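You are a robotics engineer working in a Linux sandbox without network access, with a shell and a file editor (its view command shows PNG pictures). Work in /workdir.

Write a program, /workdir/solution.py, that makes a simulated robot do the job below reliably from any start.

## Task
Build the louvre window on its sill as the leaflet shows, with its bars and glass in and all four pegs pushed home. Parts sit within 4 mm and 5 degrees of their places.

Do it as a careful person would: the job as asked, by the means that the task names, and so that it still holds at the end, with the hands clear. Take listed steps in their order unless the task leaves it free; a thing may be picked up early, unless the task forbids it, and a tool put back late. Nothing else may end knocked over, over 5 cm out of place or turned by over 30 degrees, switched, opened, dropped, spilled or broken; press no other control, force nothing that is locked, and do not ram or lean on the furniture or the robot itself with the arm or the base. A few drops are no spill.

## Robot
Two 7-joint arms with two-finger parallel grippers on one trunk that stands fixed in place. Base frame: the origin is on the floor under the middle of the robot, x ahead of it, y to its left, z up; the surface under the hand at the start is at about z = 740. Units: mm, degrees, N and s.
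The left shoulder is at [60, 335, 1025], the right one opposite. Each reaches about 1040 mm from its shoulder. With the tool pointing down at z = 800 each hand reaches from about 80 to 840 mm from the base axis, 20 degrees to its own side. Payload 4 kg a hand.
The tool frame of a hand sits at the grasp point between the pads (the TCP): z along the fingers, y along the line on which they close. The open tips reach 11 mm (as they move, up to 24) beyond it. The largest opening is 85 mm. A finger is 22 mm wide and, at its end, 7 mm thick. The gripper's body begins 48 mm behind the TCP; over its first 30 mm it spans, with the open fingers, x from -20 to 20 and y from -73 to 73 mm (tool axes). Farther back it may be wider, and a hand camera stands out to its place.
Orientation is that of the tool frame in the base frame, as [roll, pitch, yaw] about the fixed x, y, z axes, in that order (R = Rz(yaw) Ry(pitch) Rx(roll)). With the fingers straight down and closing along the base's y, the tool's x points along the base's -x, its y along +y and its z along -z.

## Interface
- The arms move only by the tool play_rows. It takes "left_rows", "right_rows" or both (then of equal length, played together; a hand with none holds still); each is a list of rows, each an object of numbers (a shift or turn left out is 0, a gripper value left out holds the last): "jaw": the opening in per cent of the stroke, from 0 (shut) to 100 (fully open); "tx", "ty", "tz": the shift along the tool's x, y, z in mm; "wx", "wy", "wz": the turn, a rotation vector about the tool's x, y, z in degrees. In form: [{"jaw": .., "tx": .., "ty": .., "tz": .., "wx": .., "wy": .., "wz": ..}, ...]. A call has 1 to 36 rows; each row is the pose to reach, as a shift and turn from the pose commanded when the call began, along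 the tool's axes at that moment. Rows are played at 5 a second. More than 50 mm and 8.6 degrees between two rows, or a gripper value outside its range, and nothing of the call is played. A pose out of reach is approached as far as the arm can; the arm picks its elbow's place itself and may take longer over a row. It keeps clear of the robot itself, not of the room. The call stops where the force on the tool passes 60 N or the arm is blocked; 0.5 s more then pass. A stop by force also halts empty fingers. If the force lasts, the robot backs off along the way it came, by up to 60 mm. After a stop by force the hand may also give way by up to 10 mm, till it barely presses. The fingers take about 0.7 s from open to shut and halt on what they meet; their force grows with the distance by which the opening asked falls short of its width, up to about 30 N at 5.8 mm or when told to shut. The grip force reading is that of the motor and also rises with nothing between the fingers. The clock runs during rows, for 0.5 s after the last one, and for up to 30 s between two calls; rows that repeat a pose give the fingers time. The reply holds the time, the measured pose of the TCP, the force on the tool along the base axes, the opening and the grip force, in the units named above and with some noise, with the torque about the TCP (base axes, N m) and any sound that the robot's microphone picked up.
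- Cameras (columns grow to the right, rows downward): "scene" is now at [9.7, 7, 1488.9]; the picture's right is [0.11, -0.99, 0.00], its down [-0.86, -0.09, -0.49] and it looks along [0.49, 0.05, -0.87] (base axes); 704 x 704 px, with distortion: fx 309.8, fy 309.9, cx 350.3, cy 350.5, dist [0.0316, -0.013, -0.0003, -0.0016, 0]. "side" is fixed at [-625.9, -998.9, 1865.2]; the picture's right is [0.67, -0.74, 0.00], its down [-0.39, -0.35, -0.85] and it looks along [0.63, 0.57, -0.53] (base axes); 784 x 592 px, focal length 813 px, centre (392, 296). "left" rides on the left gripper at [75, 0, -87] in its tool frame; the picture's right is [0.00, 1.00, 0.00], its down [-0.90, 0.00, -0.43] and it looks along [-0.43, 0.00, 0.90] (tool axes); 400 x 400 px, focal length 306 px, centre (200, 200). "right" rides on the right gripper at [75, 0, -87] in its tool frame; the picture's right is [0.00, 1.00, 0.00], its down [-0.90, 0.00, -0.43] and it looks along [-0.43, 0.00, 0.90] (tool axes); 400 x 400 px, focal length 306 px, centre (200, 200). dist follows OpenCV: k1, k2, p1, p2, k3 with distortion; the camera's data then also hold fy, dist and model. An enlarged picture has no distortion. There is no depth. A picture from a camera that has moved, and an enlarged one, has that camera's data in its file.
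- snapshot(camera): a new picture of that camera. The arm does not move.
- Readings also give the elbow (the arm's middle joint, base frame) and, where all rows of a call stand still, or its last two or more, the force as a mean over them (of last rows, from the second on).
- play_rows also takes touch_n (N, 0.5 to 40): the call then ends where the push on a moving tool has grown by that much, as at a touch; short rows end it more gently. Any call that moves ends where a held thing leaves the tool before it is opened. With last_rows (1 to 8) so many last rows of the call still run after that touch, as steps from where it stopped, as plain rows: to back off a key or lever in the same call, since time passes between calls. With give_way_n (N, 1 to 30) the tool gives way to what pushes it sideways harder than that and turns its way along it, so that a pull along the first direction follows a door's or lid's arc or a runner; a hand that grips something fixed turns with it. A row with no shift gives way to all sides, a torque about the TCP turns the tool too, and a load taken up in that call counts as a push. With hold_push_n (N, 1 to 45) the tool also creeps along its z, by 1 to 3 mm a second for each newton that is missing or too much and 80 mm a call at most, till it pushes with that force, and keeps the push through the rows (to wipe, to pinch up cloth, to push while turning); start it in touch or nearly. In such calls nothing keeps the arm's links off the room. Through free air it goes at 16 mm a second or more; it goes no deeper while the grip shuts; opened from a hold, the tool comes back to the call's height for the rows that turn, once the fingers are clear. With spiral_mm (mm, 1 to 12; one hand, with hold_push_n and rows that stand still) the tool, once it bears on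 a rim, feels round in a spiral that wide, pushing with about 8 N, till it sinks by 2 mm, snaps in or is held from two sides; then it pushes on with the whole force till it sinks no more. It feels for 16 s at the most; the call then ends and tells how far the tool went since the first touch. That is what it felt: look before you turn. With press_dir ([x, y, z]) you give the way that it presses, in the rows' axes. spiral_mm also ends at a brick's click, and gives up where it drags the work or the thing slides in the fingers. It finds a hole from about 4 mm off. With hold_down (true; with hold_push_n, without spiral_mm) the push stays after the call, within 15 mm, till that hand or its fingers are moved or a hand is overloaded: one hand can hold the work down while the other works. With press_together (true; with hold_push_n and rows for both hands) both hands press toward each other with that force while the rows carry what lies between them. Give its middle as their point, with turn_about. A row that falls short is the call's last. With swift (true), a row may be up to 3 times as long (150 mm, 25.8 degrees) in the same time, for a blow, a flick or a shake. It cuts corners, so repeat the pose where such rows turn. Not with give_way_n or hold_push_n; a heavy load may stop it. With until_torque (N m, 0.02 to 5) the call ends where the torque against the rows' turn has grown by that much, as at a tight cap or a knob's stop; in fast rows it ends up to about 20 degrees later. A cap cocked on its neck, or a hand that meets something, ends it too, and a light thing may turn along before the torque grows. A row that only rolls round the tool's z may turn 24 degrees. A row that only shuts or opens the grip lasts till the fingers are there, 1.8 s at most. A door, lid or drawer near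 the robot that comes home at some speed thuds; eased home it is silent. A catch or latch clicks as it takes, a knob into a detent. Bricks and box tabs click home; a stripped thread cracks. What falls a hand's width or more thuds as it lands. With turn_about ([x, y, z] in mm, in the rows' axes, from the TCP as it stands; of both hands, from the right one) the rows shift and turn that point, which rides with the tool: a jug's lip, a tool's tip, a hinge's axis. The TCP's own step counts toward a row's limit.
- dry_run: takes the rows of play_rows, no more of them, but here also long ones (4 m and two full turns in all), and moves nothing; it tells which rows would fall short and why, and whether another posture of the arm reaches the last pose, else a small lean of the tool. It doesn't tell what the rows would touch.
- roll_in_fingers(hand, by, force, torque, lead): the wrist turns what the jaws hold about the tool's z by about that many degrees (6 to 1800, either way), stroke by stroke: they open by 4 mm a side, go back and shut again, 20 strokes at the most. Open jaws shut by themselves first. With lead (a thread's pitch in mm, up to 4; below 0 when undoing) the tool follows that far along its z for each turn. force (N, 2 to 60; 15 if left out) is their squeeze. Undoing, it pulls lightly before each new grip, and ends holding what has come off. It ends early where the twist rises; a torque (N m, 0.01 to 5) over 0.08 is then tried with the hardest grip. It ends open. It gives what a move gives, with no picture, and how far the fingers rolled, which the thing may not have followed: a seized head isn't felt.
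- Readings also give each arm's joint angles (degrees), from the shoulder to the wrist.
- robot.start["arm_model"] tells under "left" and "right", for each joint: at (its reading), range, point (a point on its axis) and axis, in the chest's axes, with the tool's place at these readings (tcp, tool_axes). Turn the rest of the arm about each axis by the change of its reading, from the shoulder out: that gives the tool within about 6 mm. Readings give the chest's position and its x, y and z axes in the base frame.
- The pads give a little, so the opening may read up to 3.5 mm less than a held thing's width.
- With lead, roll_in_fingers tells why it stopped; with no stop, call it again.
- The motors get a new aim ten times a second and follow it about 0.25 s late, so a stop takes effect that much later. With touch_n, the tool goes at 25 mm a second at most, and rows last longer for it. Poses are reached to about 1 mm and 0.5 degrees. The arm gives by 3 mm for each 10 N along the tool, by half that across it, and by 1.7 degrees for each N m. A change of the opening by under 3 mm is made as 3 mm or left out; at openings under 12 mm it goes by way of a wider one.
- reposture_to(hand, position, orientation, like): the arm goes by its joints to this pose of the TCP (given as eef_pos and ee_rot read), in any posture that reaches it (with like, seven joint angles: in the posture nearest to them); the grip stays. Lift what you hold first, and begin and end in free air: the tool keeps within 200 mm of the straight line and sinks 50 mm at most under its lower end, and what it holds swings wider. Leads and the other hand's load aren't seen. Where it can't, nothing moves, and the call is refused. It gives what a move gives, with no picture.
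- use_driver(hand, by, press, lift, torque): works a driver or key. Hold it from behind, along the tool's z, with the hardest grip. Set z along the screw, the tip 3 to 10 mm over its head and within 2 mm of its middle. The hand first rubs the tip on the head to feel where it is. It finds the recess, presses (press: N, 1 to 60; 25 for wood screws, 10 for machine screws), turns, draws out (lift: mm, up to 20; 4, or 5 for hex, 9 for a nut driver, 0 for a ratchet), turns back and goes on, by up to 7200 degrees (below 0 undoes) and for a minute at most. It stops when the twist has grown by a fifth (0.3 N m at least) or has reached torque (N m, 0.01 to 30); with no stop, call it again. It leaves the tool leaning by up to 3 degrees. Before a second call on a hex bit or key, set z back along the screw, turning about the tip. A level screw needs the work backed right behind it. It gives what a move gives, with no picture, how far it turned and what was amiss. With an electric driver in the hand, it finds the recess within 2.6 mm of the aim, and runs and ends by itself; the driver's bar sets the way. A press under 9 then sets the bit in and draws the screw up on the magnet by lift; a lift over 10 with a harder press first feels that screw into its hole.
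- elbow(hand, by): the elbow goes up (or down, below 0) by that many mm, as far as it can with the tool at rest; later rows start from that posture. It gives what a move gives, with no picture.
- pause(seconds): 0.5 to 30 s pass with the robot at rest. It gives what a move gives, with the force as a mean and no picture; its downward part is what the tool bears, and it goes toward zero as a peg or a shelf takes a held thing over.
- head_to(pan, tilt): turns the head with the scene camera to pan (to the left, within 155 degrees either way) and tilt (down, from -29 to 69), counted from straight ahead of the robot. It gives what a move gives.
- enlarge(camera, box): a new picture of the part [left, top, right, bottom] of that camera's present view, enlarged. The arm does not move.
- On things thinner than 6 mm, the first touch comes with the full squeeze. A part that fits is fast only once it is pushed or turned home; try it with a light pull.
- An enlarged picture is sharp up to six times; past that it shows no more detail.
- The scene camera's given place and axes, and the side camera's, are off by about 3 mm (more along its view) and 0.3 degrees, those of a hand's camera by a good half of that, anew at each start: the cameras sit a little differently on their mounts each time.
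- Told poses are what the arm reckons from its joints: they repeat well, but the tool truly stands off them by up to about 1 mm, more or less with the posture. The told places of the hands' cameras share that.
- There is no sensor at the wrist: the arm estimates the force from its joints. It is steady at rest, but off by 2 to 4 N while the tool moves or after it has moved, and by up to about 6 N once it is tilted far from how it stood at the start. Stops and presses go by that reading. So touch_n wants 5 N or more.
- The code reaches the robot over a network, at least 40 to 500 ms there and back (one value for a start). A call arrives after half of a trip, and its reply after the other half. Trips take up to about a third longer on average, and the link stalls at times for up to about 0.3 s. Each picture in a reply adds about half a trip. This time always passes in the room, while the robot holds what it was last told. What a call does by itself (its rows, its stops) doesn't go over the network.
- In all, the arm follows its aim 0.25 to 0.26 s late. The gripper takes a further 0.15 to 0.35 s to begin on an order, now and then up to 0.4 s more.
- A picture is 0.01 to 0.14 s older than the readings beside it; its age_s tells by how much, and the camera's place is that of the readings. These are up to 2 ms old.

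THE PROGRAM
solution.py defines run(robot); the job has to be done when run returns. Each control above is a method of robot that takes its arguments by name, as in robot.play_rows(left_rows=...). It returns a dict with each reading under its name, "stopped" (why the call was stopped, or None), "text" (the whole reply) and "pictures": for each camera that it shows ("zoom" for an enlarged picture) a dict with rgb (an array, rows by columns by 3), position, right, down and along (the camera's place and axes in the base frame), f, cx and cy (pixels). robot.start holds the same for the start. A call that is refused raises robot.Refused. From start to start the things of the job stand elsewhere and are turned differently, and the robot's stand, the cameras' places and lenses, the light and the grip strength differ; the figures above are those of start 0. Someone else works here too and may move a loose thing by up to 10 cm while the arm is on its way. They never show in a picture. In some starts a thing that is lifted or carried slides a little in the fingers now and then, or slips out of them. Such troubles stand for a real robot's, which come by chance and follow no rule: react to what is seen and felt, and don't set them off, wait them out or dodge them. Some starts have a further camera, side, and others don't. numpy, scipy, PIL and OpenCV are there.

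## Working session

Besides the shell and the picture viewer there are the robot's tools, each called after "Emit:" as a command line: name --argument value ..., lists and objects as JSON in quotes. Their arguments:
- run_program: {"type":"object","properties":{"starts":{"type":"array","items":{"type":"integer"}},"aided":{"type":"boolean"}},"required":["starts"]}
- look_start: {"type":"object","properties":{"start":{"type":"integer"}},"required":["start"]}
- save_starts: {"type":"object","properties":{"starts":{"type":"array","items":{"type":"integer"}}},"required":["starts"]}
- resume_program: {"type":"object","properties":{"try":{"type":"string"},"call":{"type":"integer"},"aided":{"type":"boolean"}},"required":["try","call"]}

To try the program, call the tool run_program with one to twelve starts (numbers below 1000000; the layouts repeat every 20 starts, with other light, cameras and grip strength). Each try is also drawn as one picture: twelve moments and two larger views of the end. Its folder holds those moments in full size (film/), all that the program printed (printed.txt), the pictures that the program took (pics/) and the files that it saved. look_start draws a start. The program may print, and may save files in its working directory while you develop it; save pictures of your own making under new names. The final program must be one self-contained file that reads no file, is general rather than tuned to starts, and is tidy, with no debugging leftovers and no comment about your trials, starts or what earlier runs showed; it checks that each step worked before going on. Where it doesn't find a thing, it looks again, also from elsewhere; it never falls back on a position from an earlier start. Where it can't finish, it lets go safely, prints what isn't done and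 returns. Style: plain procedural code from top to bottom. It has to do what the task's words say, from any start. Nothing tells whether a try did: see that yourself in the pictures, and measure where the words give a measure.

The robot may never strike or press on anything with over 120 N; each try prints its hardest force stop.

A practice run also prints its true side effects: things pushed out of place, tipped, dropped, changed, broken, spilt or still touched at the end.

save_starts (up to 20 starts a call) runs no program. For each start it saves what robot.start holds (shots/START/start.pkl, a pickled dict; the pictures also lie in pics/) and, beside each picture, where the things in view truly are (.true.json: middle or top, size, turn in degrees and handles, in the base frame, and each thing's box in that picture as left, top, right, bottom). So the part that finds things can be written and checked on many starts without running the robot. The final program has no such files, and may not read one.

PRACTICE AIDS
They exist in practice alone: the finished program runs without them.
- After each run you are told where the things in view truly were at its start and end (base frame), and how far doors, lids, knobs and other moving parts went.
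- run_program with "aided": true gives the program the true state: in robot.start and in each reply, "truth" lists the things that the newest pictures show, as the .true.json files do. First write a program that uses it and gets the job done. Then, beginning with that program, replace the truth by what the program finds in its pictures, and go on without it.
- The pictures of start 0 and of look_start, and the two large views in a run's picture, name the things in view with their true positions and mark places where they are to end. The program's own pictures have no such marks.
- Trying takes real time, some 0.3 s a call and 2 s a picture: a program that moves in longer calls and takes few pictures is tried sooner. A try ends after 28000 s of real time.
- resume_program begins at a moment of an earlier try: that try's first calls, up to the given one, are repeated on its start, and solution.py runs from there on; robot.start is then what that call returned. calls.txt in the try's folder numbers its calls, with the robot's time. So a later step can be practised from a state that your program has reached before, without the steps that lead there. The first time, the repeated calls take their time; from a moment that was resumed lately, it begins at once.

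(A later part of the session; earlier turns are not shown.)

```bash
cd /workdir && cat dev/50_handle.py dev/60_steps.py
```

```text
# ---------------------------------------------------------------- handling parts

def held(hand):
    return contents(job[hand])[0]


def backed(tool, by):
    """The tool's pose, drawn back upward in the plane between its fingers."""
    way = UP - tool[:3, 1] * tool[2, 1]
    return shift(*way * by / norm(way)) @ tool


def pick(hand, part, grip, opening, width, hover=60.0):
    """Takes a part from above; grip is the tool's pose in the part's frame."""
    base = part["holder"] or part
    for _ in range(4):
        travel(hand, backed(part["pose"] @ grip, hover), opening)
        views = [look(hand, corners(base), 25)]
        if not spot(views, base):
            find(base)
            continue
        draw(views, [base] + contents(base))  #D
        goal = part["pose"] @ grip
        move(hand, backed(goal, 50))
        if feel(hand, goal, 10, stride=5.0):
            note("grip", part["name"], fmt(between(goal, tool_pose(hand))), job["last"][hand + "_joint angles"])  #D
            if abs(set_jaws(hand, 0) - width) < 3:
                part["holder"] = job[hand]
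                job[hand].update(width=width, source=goal)
                return
            note("WIDTH", job["last"][hand + "_width"])  #D
            set_jaws(hand, opening)
        move(hand, backed(tool_pose(hand), hover))
    raise Trouble("cannot get hold of the " + part["name"])


def tool_for(hand, goal):
    """The tool's pose that puts the held part at the goal."""
    return goal @ inverse(held(hand)["pose"]) @ tool_pose(hand)


def sight(hand, anchors, margin, span):
    """Measures the held part against the parts that it is to meet. Tells whether both were seen."""
    part = held(hand)
    before, points = part["pose"], corners(part)
    views = [look(hand, points[points[:, 2] < points[:, 2].min() + 130], margin), look("scene", points, 70)]
    for view in views:
        align(view, anchors[0], (3, 3, 3, 0, 0, 0))
    fit(views, [(anchor, np.zeros(6)) for anchor in anchors], 1.5, {view["camera"]: LENS for view in views})
    seen = min(support(views, anchors[0]), measure(views, job[hand], span, IN_FINGERS)) > 0.55
    note("sight", [v["id"] for v in views], fmt(between(tool_pose(hand), job[hand]["pose"])), "held", fmt([support([v], job[hand]) for v in views], 2), "anchors", fmt([support([v], a) for a in anchors for v in views], 2), seen, [fmt(apply(v["pose"] @ inverse(v["told"] @ job[v["camera"]]["mount"]), points.mean(0)) - points.mean(0), 1) for v in views]); draw(views, [job[hand]] + anchors)  #D
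    job[hand]["pose"] = tool_pose(hand)
    if not seen:
        part["pose"] = before
    return seen


def slide_in(hand, seat, way, force, circles, short):
    """Pushes the held part along the way to its seat; where it sticks, with circles of these radii.

    Tells whether it got there, or less than short mm from it.
    """
    part = held(hand)

    def left():
        note("in", fmt(between(seat, part["pose"]), 2), fmt(job["last"][hand + "_force"]))  #D
        return (seat[:3, 3] - part["pose"][:3, 3]) @ way
    for radius in (0, *circles):
        if radius:
            wiggle(hand, way, radius)
        feel(hand, shift(*way * (left() + 4)) @ tool_pose(hand), force)
        if left() < short:
            return True
    return False


def insert(hand, anchors, seat, entry, lead, force, gap=25.0, circles=(), short=6.0):
    """Puts the held part into its seat on the first of the anchors.

    entry leads from the seat to where the part just meets the mouth, in the part's frame.
    lead is the point that goes in first. Before each go it is measured, gap mm from the mouth.
    """
    part, entry = held(hand), np.array(entry, float)
    out = entry / norm(entry)
    for attempt in range(5):
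        goal = anchors[0]["pose"] @ seat
        move(hand, tool_for(hand, goal @ shift(*entry + gap * out)), stride=15.0)
        if not sight(hand, anchors, gap + 20, np.array([10, 2, 20, 1, 5, 1]) * (1.5 if attempt else 1)):
            continue
        settle(hand, tool_for(hand, goal @ shift(*entry + 5 * out)), apply(inverse(tool_pose(hand)) @ part["pose"], lead))
        note("lined", fmt(apply(part["pose"], lead) - apply(goal @ shift(*entry + 5 * out), lead), 2), fmt(between(goal, part["pose"])[3:], 2), job["last"][hand + "_joint angles"])  #D
        way = -goal[:3, :3] @ out
        if slide_in(hand, goal, way, force, circles, short):
            return
        depth = (part["pose"][:3, 3] - apply(goal, entry)) @ way
        move(hand, shift(*-way * (depth + 8)) @ tool_pose(hand), stride=3.0)
    raise Trouble("the %s does not go in" % part["name"])


def let_go(hand, opening, back=60.0):
    held(hand)["holder"] = None
    set_jaws(hand, opening)
    move(hand, backed(tool_pose(hand), back), stride=15.0)

# ---------------------------------------------------------------- the steps

def bar_seat(bar):
    """A bar's place on the sill, turned so that the right hand reaches it at ease."""
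    seat = shift(BAR_X, bar["hole"] * BAR_PITCH, -BAR_DEPTH)
    heading = np.degrees(np.arctan2(*(apply(job["sill"]["pose"], seat[:3, 3]) - SHOULDER["right"])[1::-1]))
    return seat @ turn("z", (heading - yaw_of(job["sill"]["pose"])) / 2 - 10)


def steady_bar(hand):
    """Eases the grip, and lets the bar come to rest between the fingers."""
    call("play_rows", **{hand + "_rows": [{"jaw": 13.5 / 0.85}] * 8})


def set_bar(bar):
    hand, sill = "right", job["sill"]
    pick(hand, bar, shift(z=BAR_LENGTH - 12) @ pointing(22), 30, 10)
    move(hand, raised(tool_pose(hand), 65), stride=15.0)
    seat = bar_seat(bar)
    move(hand, tool_for(hand, sill["pose"] @ raised(seat, BAR_DEPTH + 25)))
    insert(hand, [sill], seat, (0, 0, BAR_DEPTH), (0, 0, 0), 9)
    steady_bar(hand)
    let_go(hand, 30, 45)
    inspect(bar, [seat], BAR_PLAY)
    return True


def stand_bars():
    """Stands the bars upright, for they can lean in their holes by more than those of the head rail take up."""
    hand, sill = "right", job["sill"]
    for _ in range(7):
        views, leans = view_window(), []
        for bar in job["bars"]:
            locate(views, bar, [bar_seat(bar)], BAR_PLAY)
            top = sill["pose"] @ bar_seat(bar) @ shift(z=BAR_LENGTH)
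            leans.append((top, apply(bar["pose"], (0, 0, BAR_LENGTH)) - top[:3, 3]))
        note("LEANS", *[fmt(lean[:2]) for _, lean in leans])  #D
        leans = [(top, lean) for top, lean in leans if norm(lean[:2]) > 2.5]
        if not leans:
            return
        for top, lean in leans:
            upright = top @ shift(-5, 0, 4) @ pointing(22)
            travel(hand, backed(shift(*lean) @ upright, 30), 24, height=1045)
            settle(hand, shift(*lean) @ upright)
            set_jaws(hand, 0)
            settle(hand, raised(upright, -0.5))
            steady_bar(hand)
            set_jaws(hand, 24)
            move(hand, backed(tool_pose(hand), 30), stride=15.0)


def set_jamb(jamb, side):
    hand, sill = "left", job["sill"]
    pick(hand, jamb, shift(z=JAMB_HEIGHT + 7) @ pointing(15), 55, 28)
    move(hand, raised(tool_pose(hand), 60), stride=15.0)
    x, y, z = apply(inverse(sill["pose"]), jamb["pose"][:3, 3])
    way = [(min(x, -125), y), (-125, side * JAMB_Y), (FRAME_X, side * JAMB_Y)]
    move(hand, *[tool_for(hand, sill["pose"] @ shift(x, y, TENON + 25)) for x, y in way], stride=25.0)
    seat = shift(FRAME_X, side * JAMB_Y)
    insert(hand, [sill], seat, (0, 0, TENON), (0, 0, -TENON), 12)
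    let_go(hand, 55)
    return inspect(jamb, [seat], (1, 1, 12, 1, 1, 1))[2] < 2


def pick_rail():
    rail = job["rail"]
    if abs(rail["pose"][2, 3] - TABLE - 32) > 1:
        relocate(rail, raised(level(rail["pose"]), TABLE + 32 - rail["pose"][2, 3]))
        find(rail)
    pick("left", job["rail"], shift(z=-6) @ turn("x", -12) @ pointing(0, 90), 85, 58, hover=150)


def clear_rail():
    """Lays the head rail far enough from the sill for the pegs to go in."""
    hand, rail, sill = "left", job["rail"], job["sill"]
    for _ in range(3):
        find(rail)
        if apply(inverse(sill["pose"]), corners(rail))[:, 0].max() < -62 - PEG_ROOM:
            return
        pick_rail()
        aside = apply(inverse(sill["pose"]), rail["pose"][:3, 3])[1]
        place = tool_for(hand, sill["pose"] @ shift(-62 - PEG_ROOM - 33, aside, -8))
        move(hand, raised(tool_pose(hand), 12), raised(place, 12), stride=15.0)
        feel(hand, raised(place, -4), 8)
        let_go(hand, 85)
    raise Trouble("the head rail lies in the way of the pegs")


def peg_grip(roll=0):
    return turn("x", roll) @ shift(-19, 0, 12) @ pointing(14)


def gap_to_rack(points):
    pose, half = solids_of(job["rack"])[0]
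    return (np.abs(apply(inverse(pose), points)) - half)[:, :2].max(1).min()


def next_peg(hand):
    """An end peg of the block, and how far the arm needs its grip rolled away from the other pegs."""
    pegs = contents(job["block"])

    def cost(choice):
        peg, roll = choice
        fingers = apply(peg["pose"] @ peg_grip(roll), [(x, y, z) for x in (-11, 11) for y in (-21, 21) for z in (-5, 24)])
        drawn = peg["pose"] @ shift(-PEG_SHAFT - 6) @ peg_grip(roll)
        return strain(hand, drawn) + 20 * max(-gap_to_rack(fingers), 0)
    return min([(pegs[0 if roll >= 0 else -1], roll) for roll in ROLLS], key=cost)


def room_for_pegs(pegs):
    """The least shift of the peg block that lets the fingers draw each peg out past the bar rack."""
    sweep = [(x, y, 0) for x in range(-88, 1, 4) for y in (-21, 0, 21)]
    points = np.vstack([corners(job["block"])] + [apply(peg["pose"], sweep) for peg in pegs])
    steps = sorted(((x, y, 0) for x in range(-44, 45, 2) for y in range(-44, 1, 2)), key=np.linalg.norm)
    return next((step for step in steps if gap_to_rack(points + step) > 1), (0, 0, 0))


def fetch_peg(hand):
    block = job["block"]
    peg, roll = next_peg(hand)
    pick(hand, peg, peg_grip(roll), 22, 15, hover=100)
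    aside = shift(*room_for_pegs([peg] + contents(block)))
    note("aside", fmt(aside[:3, 3]), "roll", roll)  #D
    relocate(block, aside @ block["pose"])
    move(hand, aside @ tool_pose(hand), tool_for(hand, aside @ peg["pose"] @ shift(-PEG_SHAFT - 6)), stride=6.0)
    peg["pose"] = peg["pose"] @ turn("x", roll)
    job[hand]["source"] = tool_pose(hand)
    return peg


def rolled(hand, axis, tool):
    """The turn about a peg's axis that lets the arm reach a tool pose, which is given in the peg's frame."""
    return turn("x", min(ROLLS, key=lambda roll: strain(hand, axis @ turn("x", roll) @ tool)))


def back_beam(seat, depth):
    """Sets the shut left fingers against the back of a beam, which is depth mm thick, in line with a peg's seat."""
    tool = shift(depth + 11.5, 0, -3) @ pointing(0, 90) @ shift(z=-24)
    goal = seat @ rolled("left", seat, tool) @ tool
    travel("left", shift(*7 * seat[:3, 0]) @ goal, opening=0)
    feel("left", goal, 6, stride=1.0)
    note("backed", fmt(apply(inverse(seat) @ tool_pose("left"), (0, 0, 24)) - (depth, 0, 0)), fmt(job["last"]["left_force"]), job["last"]["left_joint angles"], job["last"]["left_elbow"])  #D


def push_peg(peg, seat):
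    """Pushes a peg home with the tips of the shut right fingers, and takes both hands off."""
    way, proud = seat[:3, 0], -between(seat, peg["pose"])[0]
    tool = shift(-proud - PEG_HEAD - 9, 0, -4) @ pointing(20) @ shift(11, 0, -24)
    ready = seat @ rolled("right", seat, tool) @ tool
    if norm(between(ready, tool_pose("right"))[:3]) > 50:
        travel("right", backed(ready, 40), opening=24)
    settle("right", ready)
    if set_jaws("right", 0) < 2:
        press(way, proud + 12)
    else:
        set_jaws("right", 24)
    for hand, sign in zip(HANDS, (1, -1)):
        move(hand, shift(*8 * sign * way) @ tool_pose(hand), stride=5.0)


def set_peg(beam, side):
    hand, sill = "right", job["sill"]
    if beam is sill:
        clear_rail()
    peg = fetch_peg(hand)
    depth, z = (124, -15) if beam is sill else (58, -16)
    seat = shift(-depth / 2, side * JAMB_Y, z)
    start = seat @ rolled(hand, beam["pose"] @ seat @ shift(-PEG_SHAFT - 20), peg_grip()) @ shift(30 - PEG_SHAFT)
    travel(hand, tool_for(hand, beam["pose"] @ start @ shift(-50)))
    back_beam(beam["pose"] @ seat, depth)
    insert(hand, [beam], start, (-30, 0, 0), (PEG_SHAFT, 0, 0), 8, gap=20.0, short=25.5)
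    peg["holder"] = sill
    set_jaws(hand, 24)
    for attempt in range(3):
        if attempt:
            back_beam(beam["pose"] @ seat, depth)
        push_peg(peg, beam["pose"] @ seat)
        if inspect(peg, [inverse(sill["pose"]) @ beam["pose"] @ seat @ shift(-out) for out in range(0, 50, 7)], (4, 1, 1, 0, 0, 0))[0] > -2:
            return True
    return False


def set_blade(blade, index):
    hand, sill = "left", job["sill"]
    pick(hand, blade, shift(z=64) @ pointing(0, 90), 24, 5, hover=170)
    move(hand, raised(tool_pose(hand), 90), stride=15.0)
    seat = shift(FRAME_X) @ clip_frame(index)
    travel(hand, tool_for(hand, sill["pose"] @ seat @ shift(z=125)), height=1110)
    insert(hand, [sill, *job["jambs"]], seat, (0, 0, CLIP_DEPTH + 8), (0, 0, 0), 8, gap=20.0)
    let_go(hand, 16, 70)
    return abs(inspect(blade, [seat], (4, 3, 0, 0, 2, 1))[0]) < 3


def set_rail():
    hand, sill, rail = "left", job["sill"], job["rail"]
    stand_bars()
    pick_rail()
    move(hand, raised(tool_pose(hand), 30), stride=15.0)
    seat = shift(FRAME_X, 0, JAMB_HEIGHT + 32)
    travel(hand, tool_for(hand, sill["pose"] @ raised(seat, TENON + 25)), height=1100)
    insert(hand, [sill, *job["jambs"]], seat, (0, 0, TENON), (0, 0, -32), 8, circles=(3, 5), short=4.0)
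    let_go(hand, 85, 40)
    return inspect(rail, [seat], (5, 3, 16, 2, 1, 1))[2] < 2


def plan():
    """The leaflet's steps: what each is called, the function that does it, and its arguments."""
    steps = [("bar %d" % (i + 1), set_bar, bar) for i, bar in enumerate(job["bars"])]
    steps += [("left jamb", set_jamb, job["jambs"][0], 1), ("right jamb", set_jamb, job["jambs"][1], -1)]
    steps += [("left sill peg", set_peg, job["sill"], 1), ("right sill peg", set_peg, job["sill"], -1)]
    steps += [("glass blade %d" % (i + 1), set_blade, blade, i) for i, blade in enumerate(job["blades"])]
    steps += [("head rail", set_rail)]
    return steps + [("left head peg", set_peg, job["rail"], 1), ("right head peg", set_peg, job["rail"], -1)]
```

```bash
cd /workdir && cat dev/90_run.py dev/dbg.py dev/t12.py dev/t11.py dev/t16.py lg.sh
```

```text
def run(robot):
    job.clear()
    job.update(robot=robot, last=dict(robot.start), parts=[])
    dev_start(robot)  #D
    set_up_cameras()
    try:
        survey()
        for name, step, *arguments in plan():
            dev_save(name)  #D
            if name == "left sill peg":
                clear_rail()
            if not step(*arguments):
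                raise Trouble("the %s is not home" % name)
        print("The window is built.")
    except Trouble as trouble:
        note("TROUBLE", trouble)  #D
        print("Not done:", trouble)
        dev_trouble()  #D


# ================================================================ development only
import pickle, time
DBG={'n':0,'calls':0,'views':[]}
def fmt(a,n=1): return '['+' '.join('%.*f'%(n,x) for x in np.ravel(a))+']'
def pp(P): return fmt(P[:3,3])+fmt(Rotation.from_matrix(P[:3,:3]).as_euler('xyz',degrees=True),2)
def note(*a):
    with open('log.txt','a') as f: print('%d'%DBG['calls'],*a,file=f)
def dev_start(robot):
    DBG.update(n=0,calls=0,views=[])
    class R:
        Refused=robot.Refused; start=robot.start
        def __getattr__(s,k):
            def f(**kw):
                r=getattr(robot,k)(**kw); DBG['calls']+=1
                if k!='enlarge' and not(k=='pause' and DBG.get('reply',{}).get('stopped')): DBG['reply']=r
                if k=='enlarge': DBG['rgb']=r['pictures']['zoom']['rgb']
                if r.get('truth'): DBG['truth']=r['truth']
                if k in('play_rows','reposture_to'):
                    hs=[h for h in HANDS if h+'_rows' in kw] or HANDS
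                    snd=[l for l in r['text'].splitlines() if 'sound' in l.lower() or 'heard' in l.lower()]
                    if r['stopped'] or snd or max(norm(np.array(r[h+'_force'])) for h in hs)>7 or DBG.get('loud'):
                        note('   >',k,*[(h[0],fmt(r[h+'_eef_pos']),fmt(r[h+'_force']),r[h+'_width']) for h in hs],(r['stopped'] or '').replace('the force on the tool changed by as much as was asked','TOUCH').split('; the commanded pose')[0][:250],*snd)
                return r
            return f
    job['robot']=R()
_look=look
def look(camera, points=None, margin=15.0):
    v=_look(camera,points,margin); v['id']=DBG['calls']; v['rgb']=DBG['rgb']
    d={k:v[k] for k in('camera','told','f','centre','arms','pose','id')}; d['rgb']=cv2.imencode('.jpg',v['rgb'][...,::-1],[1,97])[1]
    d['parts']=[(p['name'],p['pose']) for p in job['parts']]; d['tool']={h:tool_pose(h) for h in HANDS}
    with open('views.pkl','ab') as f: pickle.dump(d,f)
    return v
def overlay(view,parts,size=600):
    k=size/view['rgb'].shape[0]; im=cv2.resize(np.ascontiguousarray(view['rgb'][...,::-1]),None,fx=k,fy=k,interpolation=cv2.INTER_CUBIC)
    for part in parts:
        P,way,off=match_edges(view,part,1.0)
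        for u,o in zip(project(view,apply(part['pose'],P))*k-.5,off):
            cv2.circle(im,(int(u[0]*16),int(u[1]*16)),16,(0,255,0) if abs(o)<0.8 else (255,0,255),-1,cv2.LINE_AA,4)
    cv2.putText(im,str(view['id']),(5,20),0,.7,(0,255,255),2)
    return im
def draw(views,parts):
    for v in views: cv2.imwrite('ov%04d.jpg'%v['id'],overlay(v,parts))
def dev_save(name):
    name=name.replace(' ','_'); note('==== SAVE',name,'call',DBG['calls'])
    pickle.dump({k:v for k,v in job.items() if k not in('robot','last')},open('job_%s.pkl'%name,'wb'))
def dev_load(path):
    job.update(pickle.load(open(path,'rb')))
    for h in HANDS: relocate(job[h],tool_pose(h))
def leans():
    sill=job['sill']; v=[look('scene',np.vstack([corners(p) for p in [sill]+contents(sill)]),15)]
    fit(v,[(sill,ON_TABLE)],2); out=[]
    for k,b in zip((2,1,0,-1,-2),job['bars']):
        b['pose']=sill['pose']@shift(BAR_X,k*BAR_PITCH,-BAR_DEPTH)
        search(v,b,(.5,.5,0,2.5,2.5,0)); fit(v,[(b,(.5,.5,.1,2,2,0))],1.5); out.append(fmt(apply(inverse(sill['pose'])@b['pose'],(0,0,254))[:2]-(BAR_X,k*BAR_PITCH))+'%.2f'%support(v,b))
    note('leans',*out,'sill',pp(sill['pose'])); draw(v,[sill]+contents(sill))
def dev_trouble():
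    note(DBG['reply']['text'])
    dev_save('trouble')
    for c,p in(('scene',[(300,-550,740),(800,600,1000)]),('left',None),('right',None)): draw([look(c,p)],[])
def do_steps(steps):
    for name, step, *arguments in steps:
        dev_save(name)
        for attempt in range(3):
            try:
                if not step(*arguments):
                    note("NOT HOME", name); print("not home", name)
                break
            except Astray as trouble:
                note("ASTRAY", name, trouble); print("astray", name, trouble)
                dev_save("astray%d" % DBG["calls"])
                for h in HANDS:
                    if not contents(job[h]): move(h, raised(tool_pose(h), 0))
                park()
                draw([look("scene", [(330,-480,740),(700,560,900)])], [])
                if name != "head rail":
                    for p in job["parts"][:]:
                        if p["holder"] is None and p["name"] in ("bar", "peg", "glass blade"): p["pose"] = shift(z=-2000)
                    if "jamb" in name: raise
                    break
def run(robot):
    job.clear(); job.update(robot=robot,last=dict(robot.start),parts=[]); dev_start(robot)
    set_up_cameras()
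    try:
        survey()
        do_steps(plan())
        park()
        print("The window is built.")
    except Trouble as trouble:
        note("TROUBLE", trouble); print("Not done:", trouble); dev_trouble()
def run(robot):
    job.clear(); job.update(robot=robot,last=dict(robot.start),parts=[]); dev_start(robot); DBG['side']=1
    dev_load('/workdir/runs/014_start22/job_left_sill_peg.pkl'); sill=job['sill']
    sill['model']=beam_model(124, 370, 40, FRAME_X, (18.8, 28.8), 5.25, -15)
    try:
        for name, step, *arguments in plan()[7:]:
            dev_save(name)
            if name == "left sill peg":
                clear_rail()
            if not step(*arguments):
                raise Trouble("the %s is not home" % name)
        print("The window is built.")
    except Trouble as trouble:
        note("TROUBLE", trouble); print("Not done:", trouble); dev_trouble()
def truth(*names):
    job['robot'].snapshot(camera='right')
    return [(t['name'][:9],t['centre'],t['yaw']) for t in DBG['truth'] if any(n in t['name'] for n in names) and t['centre'][1]>-200]
def run(robot):
    job.clear(); job.update(robot=robot,last=dict(robot.start),parts=[]); dev_start(robot)
    dev_load('/workdir/runs/026_start46/job_left_sill_peg.pkl')
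    h='right'
    def st(tag): note(tag,truth('sill','peg'), [(fmt(tool_pose(h)[:3,3]),job['last'][h+'_force'],job['last'][h+'_width'],job['last'][h+'_grip_force']) for h in HANDS])
    st('start')
    for i in range(10):
        call('play_rows',right_rows=[{'jaw':17.5/.85}]*5); set_jaws(h,24); st('gentle')
        set_jaws(h,0)
    for i in range(8):
        set_jaws(h,24); st('direct')
        set_jaws(h,0)
#!/bin/bash
# lg.sh run [tail]: the log without routine lines
cut -c1-${3:-200} /workdir/runs/$1*/log.txt | grep -v "> play_rows ('l'.*('r'.*) $" | grep -v '^left\|^right\|^chest\|^head' | awk '/ press /{p=$0; n++; next} n{print "  (" n " presses, last:) " p; n=0} {print}' | tail -n ${2:-60}
```

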